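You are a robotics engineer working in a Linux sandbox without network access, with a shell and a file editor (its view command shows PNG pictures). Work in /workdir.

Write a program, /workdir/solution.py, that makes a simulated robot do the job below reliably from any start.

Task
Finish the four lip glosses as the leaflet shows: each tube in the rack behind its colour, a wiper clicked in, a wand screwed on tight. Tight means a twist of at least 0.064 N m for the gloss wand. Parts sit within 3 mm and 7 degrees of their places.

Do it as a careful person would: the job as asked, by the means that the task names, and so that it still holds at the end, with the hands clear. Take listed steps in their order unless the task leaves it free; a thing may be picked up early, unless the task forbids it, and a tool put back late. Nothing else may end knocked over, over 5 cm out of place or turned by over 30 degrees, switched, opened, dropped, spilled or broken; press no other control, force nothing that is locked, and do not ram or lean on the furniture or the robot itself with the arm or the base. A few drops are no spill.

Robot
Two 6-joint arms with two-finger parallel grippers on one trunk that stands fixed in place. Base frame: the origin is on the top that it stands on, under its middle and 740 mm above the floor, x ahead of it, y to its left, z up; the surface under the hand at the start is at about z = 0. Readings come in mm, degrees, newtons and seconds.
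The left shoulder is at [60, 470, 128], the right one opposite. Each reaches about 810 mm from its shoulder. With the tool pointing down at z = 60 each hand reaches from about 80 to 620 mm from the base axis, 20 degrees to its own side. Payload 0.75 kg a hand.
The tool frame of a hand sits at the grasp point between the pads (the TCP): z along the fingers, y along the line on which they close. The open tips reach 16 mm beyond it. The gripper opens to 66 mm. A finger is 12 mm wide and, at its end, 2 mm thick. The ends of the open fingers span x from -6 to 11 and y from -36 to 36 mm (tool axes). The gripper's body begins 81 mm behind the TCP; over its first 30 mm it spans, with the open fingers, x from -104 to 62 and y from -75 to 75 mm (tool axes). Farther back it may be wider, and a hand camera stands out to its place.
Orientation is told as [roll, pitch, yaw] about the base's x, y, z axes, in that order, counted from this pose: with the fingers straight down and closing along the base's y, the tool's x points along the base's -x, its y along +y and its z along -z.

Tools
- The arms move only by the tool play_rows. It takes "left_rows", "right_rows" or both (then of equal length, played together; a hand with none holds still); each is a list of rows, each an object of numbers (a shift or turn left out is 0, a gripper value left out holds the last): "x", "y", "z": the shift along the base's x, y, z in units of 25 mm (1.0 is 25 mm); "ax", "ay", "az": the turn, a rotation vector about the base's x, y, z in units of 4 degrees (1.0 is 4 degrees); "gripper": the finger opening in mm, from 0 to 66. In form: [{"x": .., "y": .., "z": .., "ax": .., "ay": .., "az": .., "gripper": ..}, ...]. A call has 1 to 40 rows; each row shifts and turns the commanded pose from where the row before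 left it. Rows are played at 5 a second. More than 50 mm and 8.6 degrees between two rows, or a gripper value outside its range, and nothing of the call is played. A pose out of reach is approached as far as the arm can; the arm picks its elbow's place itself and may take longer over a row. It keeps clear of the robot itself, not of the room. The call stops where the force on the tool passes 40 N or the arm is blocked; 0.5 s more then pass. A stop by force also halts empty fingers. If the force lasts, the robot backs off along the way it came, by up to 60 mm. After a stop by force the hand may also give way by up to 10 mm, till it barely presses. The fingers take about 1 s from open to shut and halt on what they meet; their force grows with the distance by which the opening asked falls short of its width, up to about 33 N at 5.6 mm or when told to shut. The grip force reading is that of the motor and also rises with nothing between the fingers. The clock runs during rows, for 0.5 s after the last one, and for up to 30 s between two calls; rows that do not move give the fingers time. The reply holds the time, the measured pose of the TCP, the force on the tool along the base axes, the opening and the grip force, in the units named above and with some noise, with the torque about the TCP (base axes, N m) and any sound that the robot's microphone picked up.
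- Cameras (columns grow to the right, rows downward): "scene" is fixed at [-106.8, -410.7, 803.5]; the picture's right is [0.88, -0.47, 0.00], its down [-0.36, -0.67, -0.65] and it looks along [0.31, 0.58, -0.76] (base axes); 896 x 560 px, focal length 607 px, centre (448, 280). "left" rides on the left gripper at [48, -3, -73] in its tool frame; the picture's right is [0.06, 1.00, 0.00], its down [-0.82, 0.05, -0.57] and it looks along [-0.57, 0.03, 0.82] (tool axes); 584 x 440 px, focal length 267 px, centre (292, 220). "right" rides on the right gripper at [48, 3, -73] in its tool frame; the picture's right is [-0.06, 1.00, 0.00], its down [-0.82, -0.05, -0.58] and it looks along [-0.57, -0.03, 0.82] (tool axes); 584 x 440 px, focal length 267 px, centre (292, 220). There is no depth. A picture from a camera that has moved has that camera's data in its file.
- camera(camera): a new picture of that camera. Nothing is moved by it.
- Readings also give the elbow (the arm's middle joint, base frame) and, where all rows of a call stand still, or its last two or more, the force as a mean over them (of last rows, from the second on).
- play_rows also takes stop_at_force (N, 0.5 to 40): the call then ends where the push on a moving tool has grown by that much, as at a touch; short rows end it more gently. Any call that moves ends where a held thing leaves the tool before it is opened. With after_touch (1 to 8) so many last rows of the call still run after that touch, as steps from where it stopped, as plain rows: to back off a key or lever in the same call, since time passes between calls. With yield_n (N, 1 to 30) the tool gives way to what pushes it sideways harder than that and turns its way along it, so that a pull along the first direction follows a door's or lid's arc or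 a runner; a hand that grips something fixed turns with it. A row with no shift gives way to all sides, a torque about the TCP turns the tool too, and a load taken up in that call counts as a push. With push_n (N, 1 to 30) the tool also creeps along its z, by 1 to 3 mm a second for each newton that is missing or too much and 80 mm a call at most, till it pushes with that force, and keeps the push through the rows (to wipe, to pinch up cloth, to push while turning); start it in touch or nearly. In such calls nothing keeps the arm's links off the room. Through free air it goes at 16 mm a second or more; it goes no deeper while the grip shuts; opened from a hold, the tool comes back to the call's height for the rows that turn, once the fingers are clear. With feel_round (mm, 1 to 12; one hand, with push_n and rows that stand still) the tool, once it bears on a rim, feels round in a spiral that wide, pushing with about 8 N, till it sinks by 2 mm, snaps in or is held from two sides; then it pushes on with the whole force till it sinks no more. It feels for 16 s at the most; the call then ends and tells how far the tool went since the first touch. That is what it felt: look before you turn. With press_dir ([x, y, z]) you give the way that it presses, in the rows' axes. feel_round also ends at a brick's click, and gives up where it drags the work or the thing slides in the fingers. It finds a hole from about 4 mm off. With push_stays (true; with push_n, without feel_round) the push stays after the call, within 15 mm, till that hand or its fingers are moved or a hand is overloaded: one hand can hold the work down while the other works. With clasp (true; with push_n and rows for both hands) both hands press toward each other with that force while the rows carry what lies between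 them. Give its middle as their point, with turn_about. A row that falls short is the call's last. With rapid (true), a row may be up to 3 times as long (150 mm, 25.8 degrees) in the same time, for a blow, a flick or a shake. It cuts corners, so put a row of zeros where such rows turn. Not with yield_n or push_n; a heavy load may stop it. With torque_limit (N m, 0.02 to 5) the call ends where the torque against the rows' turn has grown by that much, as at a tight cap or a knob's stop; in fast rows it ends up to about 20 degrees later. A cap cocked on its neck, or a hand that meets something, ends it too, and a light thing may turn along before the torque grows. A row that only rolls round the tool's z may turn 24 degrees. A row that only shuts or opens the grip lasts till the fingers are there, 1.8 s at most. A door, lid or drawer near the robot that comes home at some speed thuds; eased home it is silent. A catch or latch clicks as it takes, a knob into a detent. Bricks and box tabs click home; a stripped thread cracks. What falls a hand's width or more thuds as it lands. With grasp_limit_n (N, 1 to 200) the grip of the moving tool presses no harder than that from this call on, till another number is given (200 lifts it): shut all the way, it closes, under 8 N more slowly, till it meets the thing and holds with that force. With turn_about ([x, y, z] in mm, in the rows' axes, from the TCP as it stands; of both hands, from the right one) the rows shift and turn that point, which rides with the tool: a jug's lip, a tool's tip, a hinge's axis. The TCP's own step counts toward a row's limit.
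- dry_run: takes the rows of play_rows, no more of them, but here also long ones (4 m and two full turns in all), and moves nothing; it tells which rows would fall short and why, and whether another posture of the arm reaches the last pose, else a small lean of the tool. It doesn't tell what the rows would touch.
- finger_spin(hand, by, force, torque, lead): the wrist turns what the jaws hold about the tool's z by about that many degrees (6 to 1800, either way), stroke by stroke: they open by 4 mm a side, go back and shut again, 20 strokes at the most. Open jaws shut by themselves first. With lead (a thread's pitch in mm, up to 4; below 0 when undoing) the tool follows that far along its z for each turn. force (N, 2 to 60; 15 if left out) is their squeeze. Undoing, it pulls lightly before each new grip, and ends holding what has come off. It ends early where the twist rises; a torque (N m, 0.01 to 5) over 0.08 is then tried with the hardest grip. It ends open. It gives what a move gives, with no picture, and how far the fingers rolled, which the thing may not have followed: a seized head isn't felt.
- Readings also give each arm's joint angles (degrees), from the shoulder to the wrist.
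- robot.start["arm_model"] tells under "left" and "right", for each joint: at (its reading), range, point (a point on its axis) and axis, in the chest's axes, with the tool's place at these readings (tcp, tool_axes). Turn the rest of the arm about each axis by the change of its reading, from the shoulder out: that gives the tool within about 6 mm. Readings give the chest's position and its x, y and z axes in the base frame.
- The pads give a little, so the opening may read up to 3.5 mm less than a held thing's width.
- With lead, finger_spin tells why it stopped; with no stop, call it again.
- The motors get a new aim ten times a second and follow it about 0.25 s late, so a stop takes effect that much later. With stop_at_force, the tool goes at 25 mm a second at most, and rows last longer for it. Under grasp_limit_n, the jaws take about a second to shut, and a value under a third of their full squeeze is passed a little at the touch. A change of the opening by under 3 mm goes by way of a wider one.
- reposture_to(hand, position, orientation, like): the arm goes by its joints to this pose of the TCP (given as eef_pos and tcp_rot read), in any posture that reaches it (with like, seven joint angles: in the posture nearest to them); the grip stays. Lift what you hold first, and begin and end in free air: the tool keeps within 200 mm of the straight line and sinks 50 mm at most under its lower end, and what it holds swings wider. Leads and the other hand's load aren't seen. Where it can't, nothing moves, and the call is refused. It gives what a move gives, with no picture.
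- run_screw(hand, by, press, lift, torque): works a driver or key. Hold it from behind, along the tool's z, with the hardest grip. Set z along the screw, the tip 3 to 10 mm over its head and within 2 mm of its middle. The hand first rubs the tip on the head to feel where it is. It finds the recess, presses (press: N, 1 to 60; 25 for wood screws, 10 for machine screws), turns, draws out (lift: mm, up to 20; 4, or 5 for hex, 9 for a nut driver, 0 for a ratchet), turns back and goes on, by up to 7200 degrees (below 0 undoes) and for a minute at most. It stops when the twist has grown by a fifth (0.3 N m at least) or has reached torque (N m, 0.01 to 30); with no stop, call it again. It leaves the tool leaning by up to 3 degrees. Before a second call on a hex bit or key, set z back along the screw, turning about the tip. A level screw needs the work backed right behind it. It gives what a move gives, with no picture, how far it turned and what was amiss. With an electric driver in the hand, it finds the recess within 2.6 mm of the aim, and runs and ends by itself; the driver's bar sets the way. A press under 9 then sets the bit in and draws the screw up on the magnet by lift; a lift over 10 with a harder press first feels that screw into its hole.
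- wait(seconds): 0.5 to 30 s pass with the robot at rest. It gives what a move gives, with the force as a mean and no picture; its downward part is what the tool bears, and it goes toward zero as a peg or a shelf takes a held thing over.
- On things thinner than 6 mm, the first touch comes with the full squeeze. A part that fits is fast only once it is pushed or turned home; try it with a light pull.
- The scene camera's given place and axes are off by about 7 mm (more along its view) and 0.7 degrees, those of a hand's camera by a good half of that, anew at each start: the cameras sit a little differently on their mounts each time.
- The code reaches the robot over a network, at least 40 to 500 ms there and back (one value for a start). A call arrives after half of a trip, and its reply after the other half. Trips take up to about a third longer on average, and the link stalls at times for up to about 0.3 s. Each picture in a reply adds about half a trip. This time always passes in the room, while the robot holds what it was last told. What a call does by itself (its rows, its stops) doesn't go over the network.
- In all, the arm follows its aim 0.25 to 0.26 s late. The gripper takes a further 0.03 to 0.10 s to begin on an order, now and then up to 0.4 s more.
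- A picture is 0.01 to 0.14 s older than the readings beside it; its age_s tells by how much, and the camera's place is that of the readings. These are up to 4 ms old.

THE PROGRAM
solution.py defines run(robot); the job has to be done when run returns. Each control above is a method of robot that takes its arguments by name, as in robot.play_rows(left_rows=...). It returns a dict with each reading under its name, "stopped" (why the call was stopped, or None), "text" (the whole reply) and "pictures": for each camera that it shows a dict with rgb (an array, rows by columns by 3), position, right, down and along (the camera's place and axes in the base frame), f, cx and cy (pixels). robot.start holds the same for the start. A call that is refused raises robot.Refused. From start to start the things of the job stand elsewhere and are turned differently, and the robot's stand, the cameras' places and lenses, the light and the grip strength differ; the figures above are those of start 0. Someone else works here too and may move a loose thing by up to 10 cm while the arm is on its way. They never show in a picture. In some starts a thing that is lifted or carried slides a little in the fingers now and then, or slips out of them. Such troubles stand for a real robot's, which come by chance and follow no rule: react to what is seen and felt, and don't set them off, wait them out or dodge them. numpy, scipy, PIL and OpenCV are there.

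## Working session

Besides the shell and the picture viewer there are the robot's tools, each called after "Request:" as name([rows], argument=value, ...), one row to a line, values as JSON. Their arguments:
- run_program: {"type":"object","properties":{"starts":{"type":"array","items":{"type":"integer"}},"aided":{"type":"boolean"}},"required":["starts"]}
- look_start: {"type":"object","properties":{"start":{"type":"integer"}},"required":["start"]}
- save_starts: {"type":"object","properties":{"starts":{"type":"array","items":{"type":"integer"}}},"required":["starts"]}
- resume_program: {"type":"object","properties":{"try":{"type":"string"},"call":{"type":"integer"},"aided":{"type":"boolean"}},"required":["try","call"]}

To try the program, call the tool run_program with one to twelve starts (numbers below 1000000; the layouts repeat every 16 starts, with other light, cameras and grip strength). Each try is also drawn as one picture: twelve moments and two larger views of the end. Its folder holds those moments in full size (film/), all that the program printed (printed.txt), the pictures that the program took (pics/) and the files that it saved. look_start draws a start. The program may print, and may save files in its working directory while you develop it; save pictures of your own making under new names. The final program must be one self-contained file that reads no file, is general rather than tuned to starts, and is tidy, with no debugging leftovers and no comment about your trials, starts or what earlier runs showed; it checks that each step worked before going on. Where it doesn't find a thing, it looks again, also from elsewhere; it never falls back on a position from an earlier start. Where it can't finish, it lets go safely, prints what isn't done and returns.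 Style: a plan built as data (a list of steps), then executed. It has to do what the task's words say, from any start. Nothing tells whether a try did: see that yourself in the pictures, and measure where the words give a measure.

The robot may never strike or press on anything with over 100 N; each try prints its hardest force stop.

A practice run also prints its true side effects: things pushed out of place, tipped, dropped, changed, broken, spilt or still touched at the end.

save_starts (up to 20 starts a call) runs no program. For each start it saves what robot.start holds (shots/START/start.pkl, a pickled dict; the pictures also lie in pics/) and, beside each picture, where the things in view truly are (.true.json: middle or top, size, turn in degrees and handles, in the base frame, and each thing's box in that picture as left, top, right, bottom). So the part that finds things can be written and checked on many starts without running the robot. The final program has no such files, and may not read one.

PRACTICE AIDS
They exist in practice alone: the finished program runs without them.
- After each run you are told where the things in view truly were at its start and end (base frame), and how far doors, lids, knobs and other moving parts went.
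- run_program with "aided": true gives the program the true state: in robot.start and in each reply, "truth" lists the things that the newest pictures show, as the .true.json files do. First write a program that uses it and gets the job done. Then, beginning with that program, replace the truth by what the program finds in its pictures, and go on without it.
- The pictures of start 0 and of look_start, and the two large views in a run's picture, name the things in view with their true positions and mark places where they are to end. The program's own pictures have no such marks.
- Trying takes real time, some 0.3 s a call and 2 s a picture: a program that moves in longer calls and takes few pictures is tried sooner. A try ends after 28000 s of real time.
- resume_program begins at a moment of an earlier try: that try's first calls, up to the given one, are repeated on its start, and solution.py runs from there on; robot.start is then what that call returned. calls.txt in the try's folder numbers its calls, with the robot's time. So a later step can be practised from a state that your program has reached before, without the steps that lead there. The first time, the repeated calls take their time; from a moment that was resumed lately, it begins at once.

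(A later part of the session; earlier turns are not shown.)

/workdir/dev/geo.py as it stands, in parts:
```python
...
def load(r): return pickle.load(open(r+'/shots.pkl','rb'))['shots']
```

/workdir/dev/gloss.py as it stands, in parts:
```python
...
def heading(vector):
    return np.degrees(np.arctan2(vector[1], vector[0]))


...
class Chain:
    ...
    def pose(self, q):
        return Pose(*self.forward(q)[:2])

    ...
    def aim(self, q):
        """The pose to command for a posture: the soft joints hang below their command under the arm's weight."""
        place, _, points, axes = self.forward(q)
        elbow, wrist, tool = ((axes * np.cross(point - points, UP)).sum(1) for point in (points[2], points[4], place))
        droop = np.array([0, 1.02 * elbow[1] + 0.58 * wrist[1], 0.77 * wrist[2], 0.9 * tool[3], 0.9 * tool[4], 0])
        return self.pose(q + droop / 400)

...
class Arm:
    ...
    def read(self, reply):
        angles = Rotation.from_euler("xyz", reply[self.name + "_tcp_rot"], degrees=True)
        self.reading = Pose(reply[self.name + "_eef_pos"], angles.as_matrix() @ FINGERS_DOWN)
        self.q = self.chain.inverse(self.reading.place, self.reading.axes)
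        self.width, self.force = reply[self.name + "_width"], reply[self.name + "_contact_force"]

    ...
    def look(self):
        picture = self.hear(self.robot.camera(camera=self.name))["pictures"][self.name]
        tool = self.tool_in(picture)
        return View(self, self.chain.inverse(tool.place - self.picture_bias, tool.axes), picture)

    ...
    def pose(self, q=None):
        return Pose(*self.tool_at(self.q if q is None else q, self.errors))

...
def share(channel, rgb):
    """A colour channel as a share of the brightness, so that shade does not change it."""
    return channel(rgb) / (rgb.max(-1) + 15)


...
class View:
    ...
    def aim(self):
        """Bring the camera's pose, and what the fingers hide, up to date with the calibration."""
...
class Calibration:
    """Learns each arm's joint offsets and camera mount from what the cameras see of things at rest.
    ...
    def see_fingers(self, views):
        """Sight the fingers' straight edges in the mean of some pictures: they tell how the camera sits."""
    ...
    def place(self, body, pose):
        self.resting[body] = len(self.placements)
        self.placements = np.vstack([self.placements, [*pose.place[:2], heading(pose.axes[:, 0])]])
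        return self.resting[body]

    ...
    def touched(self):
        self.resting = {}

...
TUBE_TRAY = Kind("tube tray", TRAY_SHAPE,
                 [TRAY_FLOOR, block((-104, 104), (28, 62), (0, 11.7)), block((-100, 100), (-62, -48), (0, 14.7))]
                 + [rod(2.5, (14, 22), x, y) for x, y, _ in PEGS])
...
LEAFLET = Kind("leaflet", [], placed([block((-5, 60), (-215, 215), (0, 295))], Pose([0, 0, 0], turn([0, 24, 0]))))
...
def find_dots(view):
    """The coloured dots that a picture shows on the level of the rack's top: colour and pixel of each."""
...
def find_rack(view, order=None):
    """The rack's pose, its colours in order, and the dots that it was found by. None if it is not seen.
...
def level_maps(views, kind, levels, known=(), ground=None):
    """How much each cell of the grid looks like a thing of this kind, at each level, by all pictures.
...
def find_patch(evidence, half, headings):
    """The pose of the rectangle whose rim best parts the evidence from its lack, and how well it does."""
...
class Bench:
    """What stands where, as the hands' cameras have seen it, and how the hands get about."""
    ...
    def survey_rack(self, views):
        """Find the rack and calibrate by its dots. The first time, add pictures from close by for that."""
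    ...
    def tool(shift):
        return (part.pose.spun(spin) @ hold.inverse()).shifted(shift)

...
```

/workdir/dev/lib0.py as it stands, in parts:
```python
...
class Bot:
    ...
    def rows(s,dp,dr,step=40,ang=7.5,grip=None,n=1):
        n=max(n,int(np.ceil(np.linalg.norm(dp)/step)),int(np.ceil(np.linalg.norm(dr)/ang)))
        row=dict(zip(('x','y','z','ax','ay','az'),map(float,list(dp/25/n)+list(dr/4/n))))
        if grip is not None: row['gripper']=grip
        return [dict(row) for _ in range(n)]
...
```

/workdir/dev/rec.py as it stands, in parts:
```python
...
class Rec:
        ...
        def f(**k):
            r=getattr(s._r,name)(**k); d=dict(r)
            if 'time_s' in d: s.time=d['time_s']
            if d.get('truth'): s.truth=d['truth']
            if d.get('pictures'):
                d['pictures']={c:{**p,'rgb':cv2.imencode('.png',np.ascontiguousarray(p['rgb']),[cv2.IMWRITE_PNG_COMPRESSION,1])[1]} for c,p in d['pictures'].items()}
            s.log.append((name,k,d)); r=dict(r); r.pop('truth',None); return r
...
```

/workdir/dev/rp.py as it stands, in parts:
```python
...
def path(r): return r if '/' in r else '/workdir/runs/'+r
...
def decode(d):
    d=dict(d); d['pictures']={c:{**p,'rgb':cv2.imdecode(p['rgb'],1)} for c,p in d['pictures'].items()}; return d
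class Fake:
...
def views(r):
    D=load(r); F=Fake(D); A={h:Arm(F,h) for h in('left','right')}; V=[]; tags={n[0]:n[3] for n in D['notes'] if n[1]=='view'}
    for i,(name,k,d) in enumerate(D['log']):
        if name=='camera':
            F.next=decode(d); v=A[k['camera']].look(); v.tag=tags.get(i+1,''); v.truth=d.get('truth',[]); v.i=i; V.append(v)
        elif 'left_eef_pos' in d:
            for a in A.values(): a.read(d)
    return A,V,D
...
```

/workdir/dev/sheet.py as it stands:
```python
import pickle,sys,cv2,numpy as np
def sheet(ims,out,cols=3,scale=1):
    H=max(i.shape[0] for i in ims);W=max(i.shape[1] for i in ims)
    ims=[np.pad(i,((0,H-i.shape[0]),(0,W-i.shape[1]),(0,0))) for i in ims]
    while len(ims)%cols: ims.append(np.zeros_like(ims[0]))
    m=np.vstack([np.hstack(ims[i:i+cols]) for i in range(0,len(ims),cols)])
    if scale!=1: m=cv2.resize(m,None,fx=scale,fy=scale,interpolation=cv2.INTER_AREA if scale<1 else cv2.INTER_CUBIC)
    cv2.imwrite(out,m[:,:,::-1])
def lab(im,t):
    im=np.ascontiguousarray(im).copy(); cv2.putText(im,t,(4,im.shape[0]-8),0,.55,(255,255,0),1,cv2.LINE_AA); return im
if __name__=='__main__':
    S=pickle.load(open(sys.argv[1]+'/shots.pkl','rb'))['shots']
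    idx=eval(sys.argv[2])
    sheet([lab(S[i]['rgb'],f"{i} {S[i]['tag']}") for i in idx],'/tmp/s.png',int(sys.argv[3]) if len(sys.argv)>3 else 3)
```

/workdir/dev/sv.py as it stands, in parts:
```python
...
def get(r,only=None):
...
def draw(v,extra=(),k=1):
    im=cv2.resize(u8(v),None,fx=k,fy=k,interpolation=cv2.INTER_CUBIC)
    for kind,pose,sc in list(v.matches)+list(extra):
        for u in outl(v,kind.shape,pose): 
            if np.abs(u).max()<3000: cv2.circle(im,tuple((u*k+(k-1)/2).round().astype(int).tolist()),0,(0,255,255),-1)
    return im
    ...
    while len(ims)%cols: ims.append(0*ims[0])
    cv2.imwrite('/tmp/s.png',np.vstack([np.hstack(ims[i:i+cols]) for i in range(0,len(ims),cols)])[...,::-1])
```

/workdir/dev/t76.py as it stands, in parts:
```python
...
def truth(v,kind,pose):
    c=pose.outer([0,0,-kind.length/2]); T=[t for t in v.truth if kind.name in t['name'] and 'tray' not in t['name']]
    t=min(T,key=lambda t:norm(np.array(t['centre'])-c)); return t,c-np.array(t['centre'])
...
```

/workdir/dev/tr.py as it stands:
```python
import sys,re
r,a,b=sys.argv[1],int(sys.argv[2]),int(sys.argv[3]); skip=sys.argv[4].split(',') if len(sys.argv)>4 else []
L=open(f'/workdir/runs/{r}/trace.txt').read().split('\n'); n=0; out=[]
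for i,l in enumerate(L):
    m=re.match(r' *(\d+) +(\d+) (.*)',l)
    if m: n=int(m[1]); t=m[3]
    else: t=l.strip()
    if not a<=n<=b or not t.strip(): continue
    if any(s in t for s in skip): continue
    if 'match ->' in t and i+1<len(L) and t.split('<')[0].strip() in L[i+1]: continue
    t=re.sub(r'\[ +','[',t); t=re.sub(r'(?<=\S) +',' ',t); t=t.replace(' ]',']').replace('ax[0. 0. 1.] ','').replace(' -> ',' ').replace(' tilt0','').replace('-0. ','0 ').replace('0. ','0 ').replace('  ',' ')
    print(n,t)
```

```bash
cd /workdir/dev; cp solution_022_final.py ../solution.py; cat ../runs/025_start109/printed.txt | cut -c1-160 | head -50; python tr.py 025_start109 0 330 'settle,grip' | cut -c1-190 | head -120; ls ../shots | tr '\n' ' '
```

```text
pink, stand the tube in the rack: the leaflet is not in the pictures
pink, stand the tube in the rack: a tray is not in the pictures
pink, stand the tube in the rack: the leaflet is not in the pictures
red, stand the tube in the rack: the left arm was stopped: the held thing left the tool
red, stand the tube in the rack: the tube does not go into its place
red, stand the tube in the rack: no tube for the red gloss is in the pictures
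red, stand the tube in the rack: no tube for the red gloss is in the pictures
red, stand the tube in the rack: no tube for the red gloss is in the pictures
purple, set a wiper in the neck: the left arm was stopped: the held thing left the tool
pink, set a wand in the tube: the right arm was stopped: the held thing left the tool
orange, set a wand in the tube: no wand for the orange gloss is in the pictures
orange, set a wand in the tube: no wand for the orange gloss is in the pictures
orange, set a wand in the tube: no wand for the orange gloss is in the pictures
orange, set a wand in the tube: no wand for the orange gloss is in the pictures
orange, set a wand in the tube: no wand for the orange gloss is in the pictures
orange, set a wand in the tube: no wand for the orange gloss is in the pictures
red, set a wand in the tube: no wand for the red gloss is in the pictures
red, set a wand in the tube: no wand for the red gloss is in the pictures
red, set a wand in the tube: no wand for the red gloss is in the pictures
red, set a wand in the tube: no wand for the red gloss is in the pictures
red, set a wand in the tube: no wand for the red gloss is in the pictures
red, set a wand in the tube: no wand for the red gloss is in the pictures
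purple, set a wand in the tube: no wand for the purple gloss is in the pictures
purple, set a wand in the tube: no wand for the purple gloss is in the pictures
purple, set a wand in the tube: no wand for the purple gloss is in the pictures
purple, set a wand in the tube: no wand for the purple gloss is in the pictures
purple, set a wand in the tube: no wand for the purple gloss is in the pictures
purple, set a wand in the tube: no wand for the purple gloss is in the pictures
Not done: orange, set a wand in the tube
Not done: red, set a wand in the tube
Not done: purple, set a wand in the tube
Not done: orange, screw the wand tight
Not done: red, screw the wand tight
Not done: purple, screw the wand tight
real 9063 cpu 1250 robot 7603 calls 2603
0 FAULT plan {'tube': (2, 1, 1), 'wiper': (3, 2, 0.7), 'wand': (0, 1, 0.6)}
0 survey 0
52 survey RAISED Trouble('the leaflet is not in the pictures')
52 survey 0
104 survey RAISED Trouble('a tray is not in the pictures')
104 survey 20
155 survey RAISED Trouble('the leaflet is not in the pictures')
155 survey -20
206  match_stray [<wand [323.3 -423.6 12.1] ax[0.94 -0.33 -0.13] err[-9.2 -1.8 5.] tilt91> 0.59]
206  match_stray [<wand [265.4 -241.1 83.] ax[0.01 0.01 1.] err[-6. -6.4 -8.]> 0.61]
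206  match_stray [<wand [261.3 -293.4 86.7] ax[0.01 0.02 1.] err[-5. -5. -4.3]> 0.42]
206  match_stray [<wand [273. -184.3 89.8] ax[0.03 0.02 1.] err[-4.1 -4. -1.2]> 0.47]
206  match_stray [<wand [265.4 -241. 83.] ax[0.01 0.01 1.] err[-6.1 -6.4 -8.]> 0.61]
206  match_stray [<wand [323.2 -423.6 12.3] ax[0.94 -0.33 -0.13] err[-9.3 -1.8 5.3] tilt91> 0.60]
206  examine wand [265.2 -241.2 65.]
214   match_stray [<wand [267.9 -239.4 87.] ax[0.05 0.06 1.] err[-5.1 -6.7 -3.9]> 0.37]
214   match_stray [<wand [269.6 -237.7 82.9] ax[-0.02 -0.03 1.] err[-0.5 -1.5 -8.]> 0.35]
214   match_stray [<wand [264.7 -240.9 103.2] ax[-0.03 -0.07 1.] err[-5.3 -3.1 12.3]> 0.04]
214  examine 3 views, last loose <wiper [216.5 180.3 26.7] err[-8.5 -5.7 -0.3]>
214  examine wand [306.4 -417.7 14.6]
220   match_stray [<wand [324.1 -425.5 9.1] ax[0.89 -0.41 -0.2] err[-6.6 -0.4 4.7] tilt91> 0.39]
220   match_stray [<wand [324.1 -425.5 9.1] ax[0.89 -0.41 -0.2] err[-6.5 -0.4 4.8] tilt91> 0.39]
220  examine 3 views, last loose <wiper [216.5 180.3 26.7] err[-8.5 -5.7 -0.3]>
220  examine wand [272.5 -184.6 71.8]
226   match_stray [<wand [273.8 -186.5 83.4] ax[0.02 0.02 1.] err[-3.1 -6.3 -7.6]> 0.49]
226   match_stray [<wand [252.1 -178.8 53.] ax[-0.95 0.32 0.05] err[13. -10.1 -0.9]> 0.32]
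226   match_stray [<wand [273.8 -186.6 83.5] ax[0.02 0.02 1.] err[-3.2 -6.3 -7.5]> 0.49]
226  examine 3 views, last loose <wiper [216.5 180.3 26.7] err[-8.5 -5.7 -0.3]>
226  examine wand [261.2 -293.7 68.7]
232   match_stray [<wand [262.6 -294.9 84.8] ax[0.03 0 1.] err[-4.7 -6.1 -6.2]> 0.57]
232  examine 3 views, last loose <wand [262.6 -294.9 84.8] ax[0.03 0 1.] err[-4.7 -6.1 -6.2]>
232  match_stray [<wand [325.4 -425.9 10.7] ax[0.94 -0.34 -0.05] err[-7.2 -3.5 0.7] tilt91> 0.50]
232  match_stray [<wand [269. -236.7 88.] ax[0.03 -0.02 1.] err[-3.1 -0.9 -2.9]> 0.40]
232  match_stray [<wand [273.3 -186.7 98.1] ax[0.01 0.01 1.] err[-3.1 -6.1 7.2]> 0.09]
232  match_stray [<wand [259.5 -226.2 52.8] ax[-0.48 0.88 0.05] err[7.3 -25.3 -1.]> 0.20]
232  match_stray [<wand [273.5 -183.4 83.] ax[0.02 0 1.] err[-3.1 -2.4 -8.]> 0.38]
232  match_stray [<wand [266.8 70.6 38.] ax[-0.51 0.86 -0.03] err[10.7 218. -12.9]> 0.03]
232 survey 
232 <rack [281.6 23.5 0.] err[-12.4 -7.5 -0.5]>
232 <tube tray [269.9 263. 0.] ax[0 0 1.] err[-7.1 -7. 2.5]>
232 <wand tray [282.3 -267.6 0.] err[-6.7 -4.6 -14.5]>
232 <leaflet [424. 44. 0.] err[-111. -4. -119.5]>
232 <tube pink [315.2 236.6 62.9] err[-7.8 -7.4 -1.6]>
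232 <tube orange [312.8 344.6 63.2] err[-6.2 -7.4 -1.3]>
232 <tube red [316.2 182.4 63.1] err[-8.8 -7.6 -1.4]>
232 <tube purple [314. 290.6 63.] err[-7. -7.4 -1.5]>
232 <wiper [214.3 288.3 26.5] err[-6.7 -5.7 -0.5]>
232 <wiper [213.2 342.4 26.4] err[-5.8 -5.6 -0.6]>
232 <wiper [215.4 234.2 27.] err[-7.6 -5.8 -0.]>
232 <wiper [216.5 180.3 26.7] err[-8.5 -5.7 -0.3]>
232 <wand [262.6 -294.9 84.8] ax[0.03 0 1.] err[-4.7 -6.1 -6.2]> stray
232 [0.21 0.01 -0.5 2.91 1.52 0.39 0.13 0.06 0 -0.04 -1.22 -1.46 -4.64 0.01 0.17 -0.1]
232 [0.64 0.79 0.83 -1.32 -1.37 -0.04 -0.12 0.13 0 0.04 -1.44 -0.51 2.89 0.31 -0.18 0.18]
232 mount tube pink
232  choose_grasp cost 6.4 left <tube pink [315.2 236.6 62.9] err[-7.8 -7.4 -1.6]> lean 20 spin 0 n1 open 33
232  take cost 6.4 left <tube pink [315.2 236.6 62.9] err[-7.8 -7.4 -1.6]> lean 20 spin 0 n1 open 33
235   match view234 <tube [315.7 235.7 63.3] err[-7.3 -8.3 -1.2]> 0.68
237   match view236 <tube [315.6 236.4 63.5] err[-7.4 -7.6 -1.]> 0.68
245  find_seat left pink
247   check_load P[-5.2 0.1 -9.4][-0.35 0 -0.94]
247   see_rack P[281.6 23.2 -0.7][0 0 1.]
249   check_load P[-5.2 0.1 -9.4][-0.35 0 -0.94]
249   see_rack P[282.1 23.3 -1.1][0 0 1.]
249  see_seat P[325.8 -42.1 62.8][0 0 1.]
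256  let_in False off [1.5 -0.3 16.8]
259   check_load P[-5.2 0.1 -9.3][-0.36 0 -0.93]
259   see_rack P[282.4 23.2 -1.4][0 0 1.]
259  see_seat P[326. -42.2 62.5][0 0 1.]
274  let_in False off [0.8 -1.3 17.9]
277   check_load P[-5.2 0.1 -9.4][-0.36 0 -0.93]
277   see_rack P[282.2 23.2 -1.4][0 0 1.]
277  see_seat P[325.8 -42.1 62.5][0 0 1.]
294  let_in True off [1.2 -1.2 -0.2]
296  release <tube pink [325.7 -41.8 62.4] ax[0 0 1.] err[-12.3 -7.9 -2.1]>
298  match view297 <tube [324.5 -41.3 64.] err[-13.5 -7.3 -0.5]> 0.70
298 mount tube orange
298  choose_grasp cost 4.3 left <tube orange [312.8 344.6 63.2] err[-6.2 -7.4 -1.3]> lean -0 spin 0 n1 open 33
298  take cost 4.3 left <tube orange [312.8 344.6 63.2] err[-6.2 -7.4 -1.3]> lean -0 spin 0 n1 open 33
300   match view299 <tube [313.4 344.3 63.7] err[-5.6 -7.7 -0.8]> 0.59
302   match view301 <tube [313.5 344.9 64.7] err[-5.5 -7.1 0.2]> 0.59
306  find_seat left orange
308   check_load P[4.5 -0.7 -13.7][0 -0.03 -1.]
308   see_rack P[281.2 23.2 -1.2][0 0 1.]
310   check_load P[4. -0.7 -13.5][-0.01 -0.03 -1.]
310   see_rack P[282. 23. -1.9][0 0 1.]
310  see_seat P[292.1 -2.4 62.2][0 0 1.]
316  let_in False off [-0.3 0.5 19.7]
319   check_load P[3.6 -0.4 -13.2][-0.03 -0.02 -1.]
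319   see_rack P[282. 23.3 -1.8][0 0 1.]
319  see_seat P[292.2 -2.3 62.2][0 0 1.]
0 1 10 11 12 13 14 15 2 3 4 5 6 7 8 9 
```

```bash
cd /workdir/dev; export OMP_NUM_THREADS=1; cat > cut.py <<'EOF'
"""python cut.py run upto : keep the first calls of a recording in /tmp/cut/run"""
import sys,os,pickle
r,n=sys.argv[1],int(sys.argv[2])
D=pickle.load(open(f'/workdir/runs/{r}/rec.pkl','rb'))
D['log']=D['log'][:n]; D['notes']=[x for x in D['notes'] if x[0]<=n]
os.makedirs(f'/tmp/cut/{r}',exist_ok=True); pickle.dump(D,open(f'/tmp/cut/{r}/rec.pkl','wb'))
EOF
timeout 200 python cut.py 025_start109 700; cat rec.py; cat > /tmp/a.py <<'EOF'
import sys; sys.path.insert(0,'/workdir/dev')
from sv import *
V,D=get('/tmp/cut/025_start109',set(range(0,233)))
for i,v in V.items():
    print(i,v.arm.name,v.tool.place.round(),np.round(v.arm.mat_colours[-1]),len(v.arm.mat_colours))
ims=[]
for i in (207,209,211,213,215,217,219,221,223,225,227,229,231):
    if i in V: ims.append(np.ascontiguousarray(cv2.resize(draw(V[i]),None,fx=.8,fy=.8))); cv2.putText(ims[-1],str(i),(4,14),0,.5,(255,255,0))
while len(ims)%4: ims.append(0*ims[0])
cv2.imwrite('/tmp/s.png',np.vstack([np.hstack(ims[i:i+4]) for i in range(0,len(ims),4)])[...,::-1])
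EOF
timeout 300 python /tmp/a.py | tail -45
```

```text
import pickle as _pk, time as _tm, traceback as _tb
np.set_printoptions(precision=2,suppress=True,linewidth=190)
class Rec:
    def __init__(s,robot):
        s._r=robot; s.start=robot.start; s.Refused=robot.Refused; s.log=[]; s.notes=[]; s.truth=robot.start.get('truth'); s.t0=_tm.time(); s.time=0
        s.start=dict(robot.start); s.start.pop('truth',None)
    def __getattr__(s,name):
        def f(**k):
            r=getattr(s._r,name)(**k); d=dict(r)
            if 'time_s' in d: s.time=d['time_s']
            if d.get('truth'): s.truth=d['truth']
            if d.get('pictures'):
                d['pictures']={c:{**p,'rgb':cv2.imencode('.png',np.ascontiguousarray(p['rgb']),[cv2.IMWRITE_PNG_COMPRESSION,1])[1]} for c,p in d['pictures'].items()}
            s.log.append((name,k,d)); r=dict(r); r.pop('truth',None); return r
        return f
    def note(s,*a): s.notes.append((len(s.log),)+a)
    def save(s):
        _pk.dump(dict(start=s._r.start,log=s.log,notes=s.notes),open('rec.pkl','wb')); print('real %.0f cpu %.0f robot %.0f calls %d'%(_tm.time()-s.t0,_tm.process_time(),s.time,len(s.log)))
136 right [ 199. -289.  269.] [117. 127. 115.] 60
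138 right [249. -52. 188.] [117. 127. 115.] 60
140 right [175. -10. 191.] [117. 127. 115.] 60
142 right [246. -22. 190.] [117. 127. 115.] 60
144 right [162.  31. 192.] [117. 127. 115.] 60
147 left [250. 118. 187.] [108. 108.  95.] 48
149 left [165.  37. 193.] [108. 108.  95.] 48
151 left [248.  44. 190.] [108. 108.  95.] 48
154 left [323.  72. 192.] [108. 108.  95.] 48
156 left [241. 350. 268.] [108. 108.  95.] 48
158 left [318. 299. 271.] [108. 108.  95.] 48
160 left [340. 151. 271.] [108. 108.  95.] 48
162 left [280. 150. 267.] [108. 108.  95.] 48
164 left [229.  41. 275.] [108. 108.  95.] 48
166 left [251.  82. 256.] [108. 108.  95.] 48
168 left [241. 249. 271.] [108. 108.  95.] 48
170 left [160. 250. 270.] [108. 108.  95.] 48
173 right [ 239. -350.  270.] [117. 127. 115.] 60
175 right [ 320. -300.  270.] [117. 127. 115.] 60
177 right [ 339. -151.  271.] [117. 127. 115.] 60
179 right [ 280. -149.  270.] [117. 127. 115.] 60
181 right [230. -41. 272.] [117. 127. 115.] 60
183 right [244. -74. 256.] [117. 127. 115.] 60
185 right [ 241. -249.  271.] [117. 127. 115.] 60
187 right [ 160. -250.  270.] [117. 127. 115.] 60
189 right [243. -37. 190.] [117. 127. 115.] 60
191 right [237. -10. 190.] [117. 127. 115.] 60
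193 right [156.  43. 194.] [117. 127. 115.] 60
195 right [201. -28. 184.] [117. 127. 115.] 60
198 left [245. 130. 186.] [108. 108.  95.] 48
200 left [154.  51. 192.] [108. 108.  95.] 48
202 left [242.  58. 191.] [108. 108.  95.] 48
205 left [317.  83. 192.] [108. 108.  95.] 48
208 right [ 276. -223.  132.] [117. 127. 115.] 60
210 right [ 257. -230.  136.] [117. 127. 115.] 60
213 right [ 277. -246.  133.] [117. 127. 115.] 60
215 right [ 301. -401.  134.] [117. 127. 115.] 60
217 right [ 254. -420.  134.] [117. 127. 115.] 60
219 right [ 303. -367.  134.] [117. 127. 115.] 60
221 right [ 282. -207.  135.] [117. 127. 115.] 60
223 right [ 271. -192.  133.] [117. 127. 115.] 60
225 right [ 280. -182.  136.] [117. 127. 115.] 60
227 right [ 242. -280.  133.] [117. 127. 115.] 60
229 right [ 254. -302.  134.] [117. 127. 115.] 60
231 right [ 257. -283.  134.] [117. 127. 115.] 60
```

View /tmp/s.png

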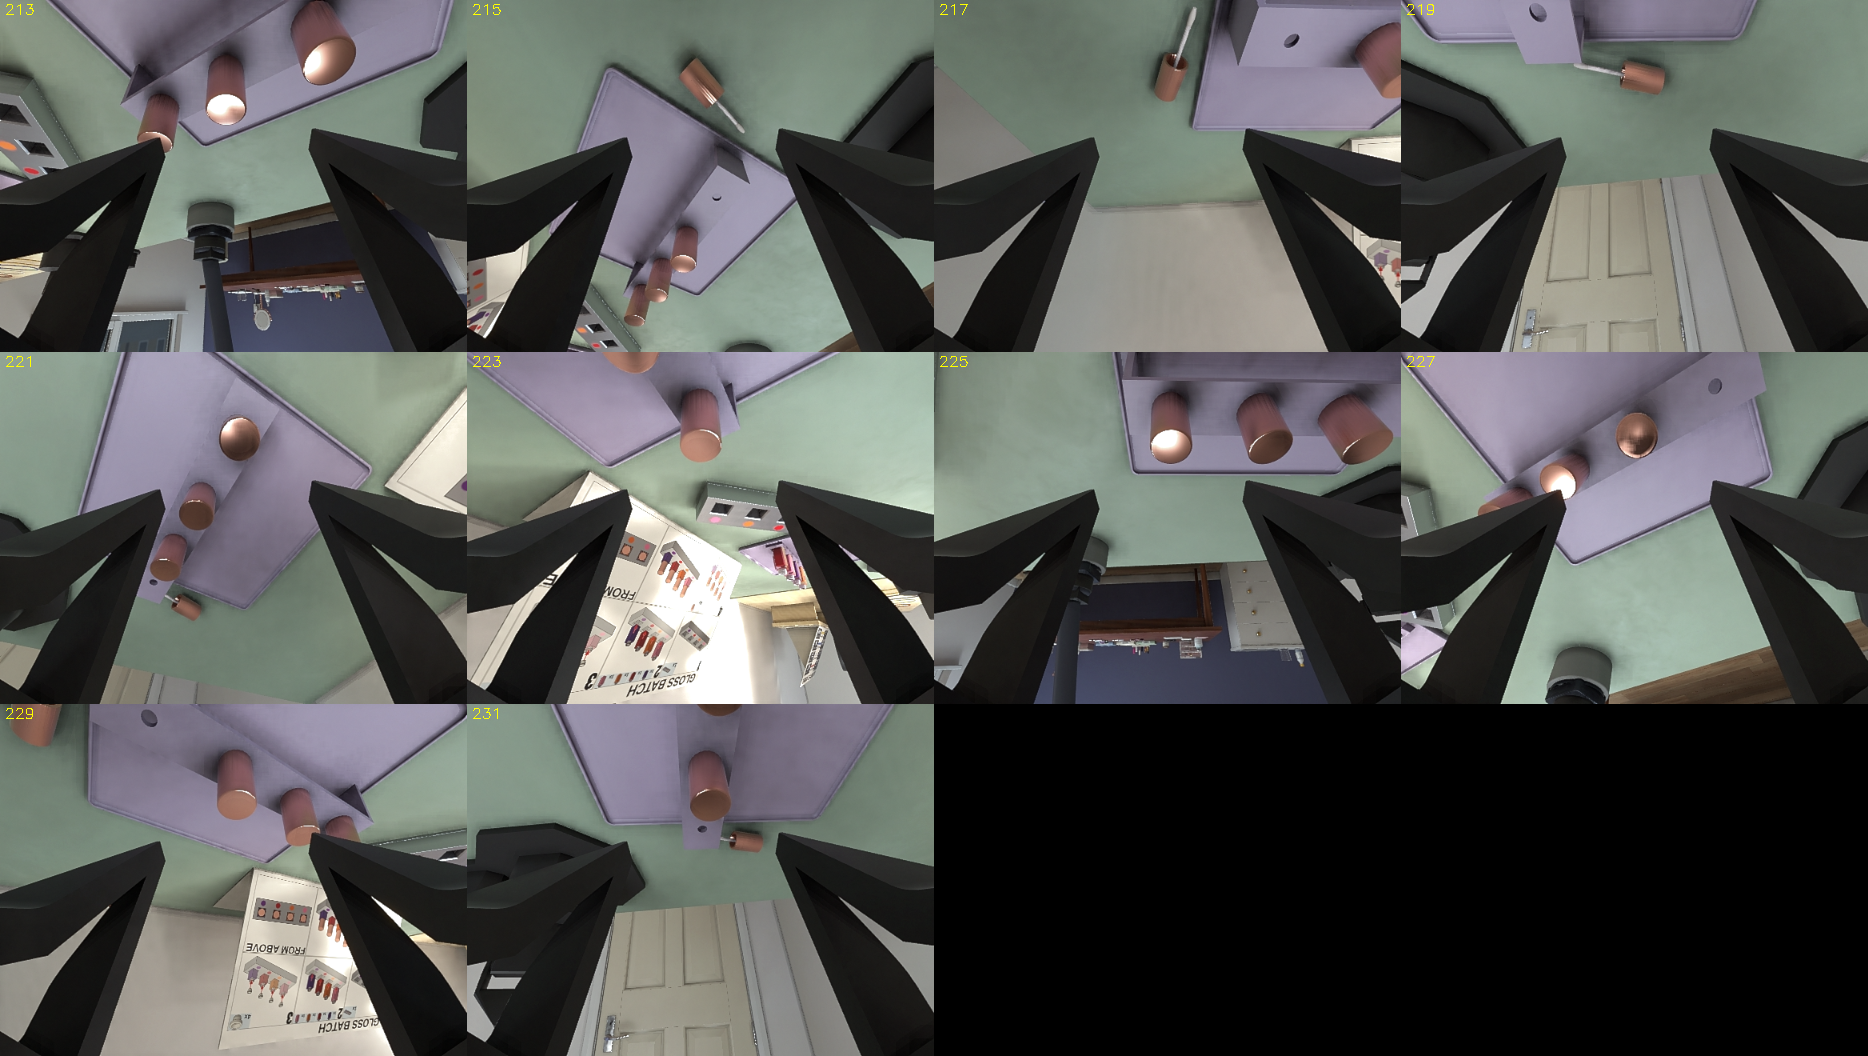

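```bash
cd /workdir/dev; export OMP_NUM_THREADS=1; cat > /tmp/a.py <<'EOF'
import sys; sys.path.insert(0,'/workdir/dev')
from sv import *
V,D=get('/tmp/cut/025_start109',set(range(0,233)))
L=[i for i in V if 155<i<206]
ims=[]
for i in L[:16]:
    v=V[i]; raw=decode(D['log'][i][2])['pictures'][v.arm.name]['rgb'].astype('f4')
    s=share(green,cv2.GaussianBlur(raw,(0,0),1.5))
    c=cv2.applyColorMap(np.clip(128+s*128/0.15,0,255).astype('u1'),cv2.COLORMAP_JET)[...,::-1]
    ims.append(np.hstack([cv2.resize(x,None,fx=.42,fy=.42,interpolation=cv2.INTER_AREA) for x in (raw.astype('u1'),c)]))
cv2.imwrite('/tmp/s.png',np.vstack([np.hstack(ims[i:i+4]) for i in range(0,len(ims),4)])[...,::-1])
print(V[L[0]].truth[0])
EOF
timeout 300 python /tmp/a.py | tail -45
```

```text
{'name': 'filling rack', 'centre': [294.0, 31.0, 14.0], 'size': [208.0, 62.0, 27.0], 'yaw': 132.0, 'tilt': 0, 'foot_top_z': [0.0, 27.0]}
```

View /tmp/s.png

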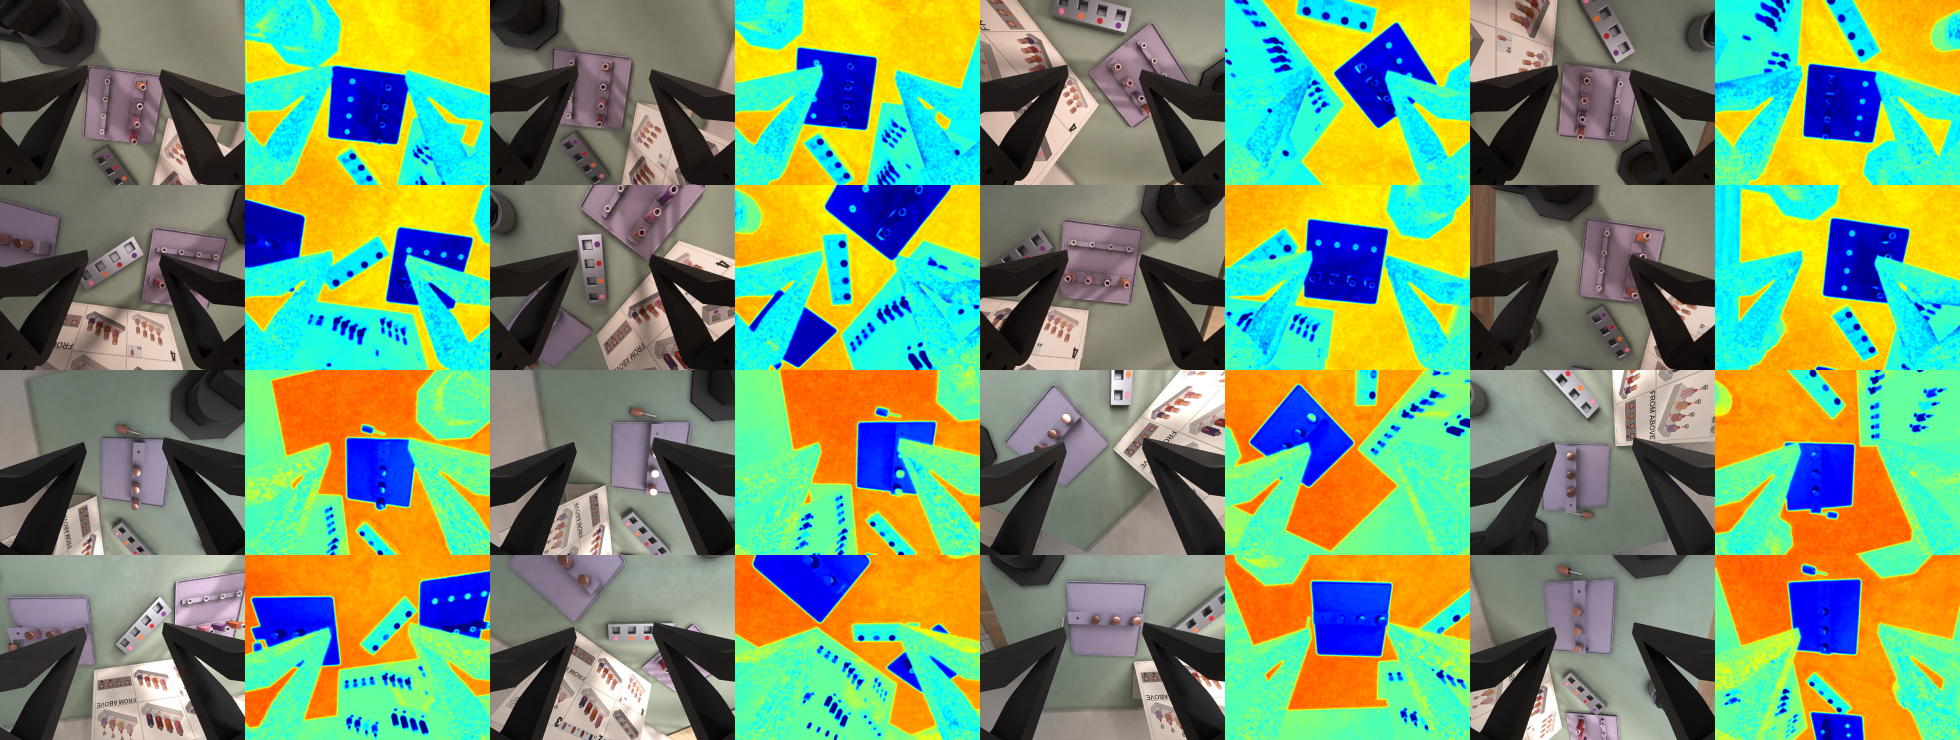

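```bash
cd /workdir/dev; export OMP_NUM_THREADS=1; cat > rs.py <<'EOF'
"""replay of a first survey"""
from rp import *
import time
def cams(D,a=0,b=10**9): return [i for i,(n,k,d) in enumerate(D['log']) if n=='camera' and a<=i<b]
class Replay:
    def __init__(s,r,D=None):
        s.D=D or load(r); s.F=Fake(s.D); s.B=Bench(s.F); s.A={a.name:a for a in s.B.arms}; s.pos=0; s.V={}
    def view(s,i):
        for name,k,d in s.D['log'][s.pos:i]:
            if name!='camera' and 'left_eef_pos' in d:
                for a in s.B.arms: a.read(d)
        s.pos=i; name,k,d=s.D['log'][i]; s.F.next=decode(d); v=s.A[k['camera']].look(); v.i=i; v.truth=d.get('truth',[]); s.V[i]=v; return v
    def first(s,start=0,close=True,say=False):
        B=s.B; C=cams(s.D,start); B.calibration.touched(); views=[]
        for arm in B.arms:
            views+=[s.view(C.pop(0)) for _ in range(8)]
            if not len(B.calibration.rows[arm]): B.calibration.see_fingers(views[-8:])
        B.look_round=lambda arm,p,n,height=0:[s.view(C.pop(0)) for _ in range(n)]
        B.survey_rack(views); s.views=views; s.C=C
        return views
def truth(views,name):
    return [t for v in views for t in v.truth if name in t['name']][0]
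EOF
cat > /tmp/a.py <<'EOF'
import sys; sys.path.insert(0,'/workdir/dev')
from rs import *
R=Replay('/tmp/cut/025_start109'); B=R.B
see=Calibration.see
def s2(self,view,body,pose,points,pixels,sigma=0.3):
    n=len(self.placements); r=see(self,view,body,pose,points,pixels,sigma); print(view.i,view.arm.name,len(points),'new' if len(self.placements)>n else '',pose.place.round(1),r.place.round(1),round(heading(r.axes[:,0]),1),round(self.cost,1)); return r
Calibration.see=s2
V=R.first()
print(B.order,[a.errors for a in B.arms])
print([(t['name'],t['centre'],t['yaw']) for t in V[4].truth if 'tray' in t['name'] or 'rack' in t['name']])
for v in V: v.aim()
E=level_maps(V,TUBE_TRAY,[5])[0]; E2=level_maps(V,LEAFLET,[2])[0]
print(find_patch(E2,(40,210),np.arange(-30,31,1.5)))
cv2.imwrite('/tmp/s.png',cv2.resize(np.vstack([E,E2])*127+128,None,fx=3,fy=3).clip(0,255).astype('u1'))
print([np.median(a.mat_colours,0) for a in B.arms])
print(np.array(B.arms[0].mat_colours))
EOF
timeout 300 python /tmp/a.py | tail -65
```

```text
2 left 2 new [299.5  38.7   0. ] [299.1  39.8   0. ] 129.5 13.8
4 left 3  [301.2  43.5   0. ] [291.4  40.5   0. ] 130.7 14.9
6 left 4  [291.1  43.    0. ] [287.4  35.5   0. ] 130.5 17.6
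8 left 4  [288.2  34.8   0. ] [283.6  25.7   0. ] 130.7 18.8
10 left 4  [283.7  25.3   0. ] [283.   24.9   0. ] 130.6 19.2
12 left 4  [283.   24.6   0. ] [282.6  24.7   0. ] 130.6 20.2
16 left 4  [281.9  25.4   0. ] [283.1  25.3   0. ] 130.6 23.3
21 right 2  [280.9  40.2   0. ] [278.6  23.    0. ] 130.1 23.7
25 right 2 new [449.3 -13.3   0. ] [372.2 -22.    0. ] 90.5 37.4
49 left 2 new [237.3   5.4   0. ] [237.2   5.2   0. ] 124.9 40.7
['pink', 'orange', 'red', 'purple'] [array([ 5.78, -0.08, -0.56,  2.85,  1.67,  0.35,  0.18,  0.06, -0.01, -0.01, -1.16, -1.48, -5.14,  0.03,  0.2 , -0.12]), array([-0.4 ,  5.72,  3.22,  6.75,  0.44,  0.36,  0.04,  0.03,  0.01,  0.01, -1.77, -0.69,  2.68,  0.22,  0.08,  0.14])]
[('filling rack', [294.0, 31.0, 14.0], 132.0), ('wand tray', [289.0, -263.0, 28.0], -95.0), ('tube tray', [277.0, 270.0, 11.0], -88.0)]
(<gloss.Pose object at 0x7fad04c1f770>, np.float32(0.27019778))
[array([118. , 118. , 103.5], dtype=float32), array([134.5, 144.5, 131.5], dtype=float32)]
[[135. 132. 114.]
 [137. 133. 114.]
 [132. 129. 112.]
 [118. 117. 102.]
 [108. 109.  96.]
 [108. 109.  97.]
 [127. 124. 107.]
 [127. 125. 109.]
 [ 94.  94.  82.]
 [108. 105.  89.]
 [118. 119. 105.]
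 [ 98.  97.  83.]]
```

View /tmp/s.png

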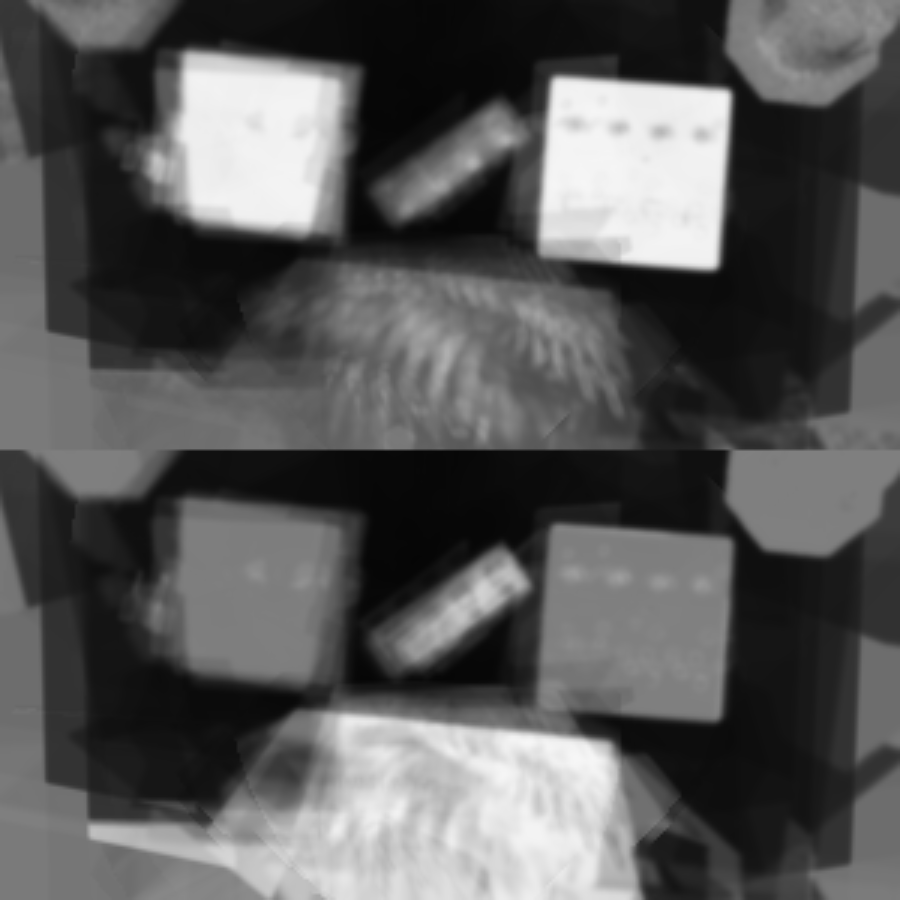

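```bash
cd /workdir/dev; export OMP_NUM_THREADS=1; cat > /tmp/a.py <<'EOF'
import sys; sys.path.insert(0,'/workdir/dev')
from rs import *
R=Replay('/tmp/cut/025_start109'); B=R.B
V=R.first()
B.arms[1].errors=np.array([0.64,0.79,0.83,-1.32,-1.37,-0.04,-0.12,0.13,0,0.04,-1.44,-0.51,2.89,0.31,-0.18,0.18])
ims=[]
for v in V:
    v.aim()
    d=find_dots(v); f=find_rack(v,B.order)
    print(v.i,v.arm.name,[(n,p.round()) for n,p in d],f and f[0].place.round())
    if v.arm.name=='right':
        im=np.ascontiguousarray(u8(v)); cv2.putText(im,str(v.i),(4,14),0,.5,(255,255,0))
        for n,p in d: cv2.circle(im,tuple(p.round().astype(int).tolist()),12,(0,255,255),1)
        ims.append(cv2.resize(im,None,fx=.8,fy=.8))
cv2.imwrite('/tmp/s.png',np.vstack([np.hstack(ims[i:i+4]) for i in range(0,len(ims),4)])[...,::-1])
EOF
timeout 300 python /tmp/a.py | tail -65
```

```text
2 left [('orange', array([322., 418.])), ('red', array([301., 393.])), ('purple', array([279., 368.])), ('pink', array([345., 291.])), ('pink', array([349., 247.]))] [237.   5.   0.]
4 left [('pink', array([292., 408.])), ('orange', array([271., 383.])), ('red', array([248., 357.])), ('purple', array([225., 331.])), ('pink', array([280., 245.])), ('purple', array([281., 199.])), ('orange', array([284., 148.]))] [238.   5.   0.]
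6 left [('pink', array([221., 243.])), ('purple', array([308.,  86.])), ('red', array([265.,  81.])), ('orange', array([222.,  75.])), ('pink', array([177.,  70.])), ('pink', array([380., 246.])), ('pink', array([349., 214.])), ('red', array([317., 181.]))] [237.   5.   0.]
8 left [('purple', array([316., 130.])), ('red', array([290.,  94.])), ('orange', array([263.,  56.])), ('pink', array([234.,  15.])), ('red', array([253., 203.])), ('pink', array([251., 294.]))] [237.   5.   0.]
10 left [('pink', array([222., 268.])), ('orange', array([253., 244.])), ('red', array([283., 219.])), ('purple', array([315., 194.])), ('pink', array([193., 367.])), ('pink', array([387., 258.]))] [237.   5.   0.]
12 left [('pink', array([293., 276.])), ('orange', array([290., 239.])), ('red', array([287., 199.])), ('purple', array([284., 156.])), ('orange', array([316., 373.])), ('pink', array([427.,  78.])), ('pink', array([466.,  25.]))] [237.   5.   0.]
14 left [('pink', array([219., 241.])), ('pink', array([313., 246.]))] None
16 left [('pink', array([405., 396.])), ('orange', array([385., 370.])), ('red', array([364., 342.])), ('purple', array([343., 314.]))] [237.   5.   0.]
19 right [] None
21 right [('orange', array([330., 430.])), ('pink', array([304., 404.]))] [281.  24.   0.]
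23 right [('pink', array([384.,  63.])), ('orange', array([457., 152.]))] None
25 right [('pink', array([457., 139.])), ('pink', array([458., 107.])), ('orange', array([461.,  41.])), ('pink', array([334.,  39.])), ('orange', array([460.,  75.]))] [460. -16.   0.]
27 right [('pink', array([249., 364.])), ('orange', array([322., 359.])), ('pink', array([335., 259.])), ('orange', array([364., 231.])), ('orange', array([274., 363.])), ('orange', array([298., 361.]))] [285.  25.   0.]
29 right [('orange', array([191., 286.])), ('purple', array([401., 283.])), ('red', array([362., 271.])), ('orange', array([323., 259.])), ('pink', array([284., 247.]))] [284.  21.   0.]
31 right [('pink', array([423., 348.]))] None
33 right [('orange', array([221., 388.])), ('pink', array([195., 364.]))] [275.  13.   0.]
35 right [('purple', array([528.,  64.])), ('orange', array([440.,  22.])), ('orange', array([236.,  28.]))] [290.  16.   0.]
37 right [('orange', array([245.,  81.])), ('orange', array([163.,  94.])), ('orange', array([218.,  85.])), ('orange', array([190.,  90.])), ('pink', array([156.,  76.]))] None
40 right [('orange', array([229., 211.])), ('pink', array([271., 201.])), ('orange', array([414., 157.])), ('orange', array([390., 142.])), ('orange', array([338., 117.])), ('orange', array([364., 128.])), ('pink', array([ 85., 137.])), ('pink', array([ 39., 115.]))] [287.  20.   0.]
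42 right [('red', array([433., 149.])), ('orange', array([415., 120.])), ('pink', array([393.,  85.]))] [288.  22.   0.]
45 left [('pink', array([181.,  76.]))] None
47 left [] None
49 left [('orange', array([424., 135.])), ('pink', array([400.,  81.])), ('pink', array([376., 371.]))] [237.   5.   0.]
51 left [('pink', array([193.,  18.]))] None
```

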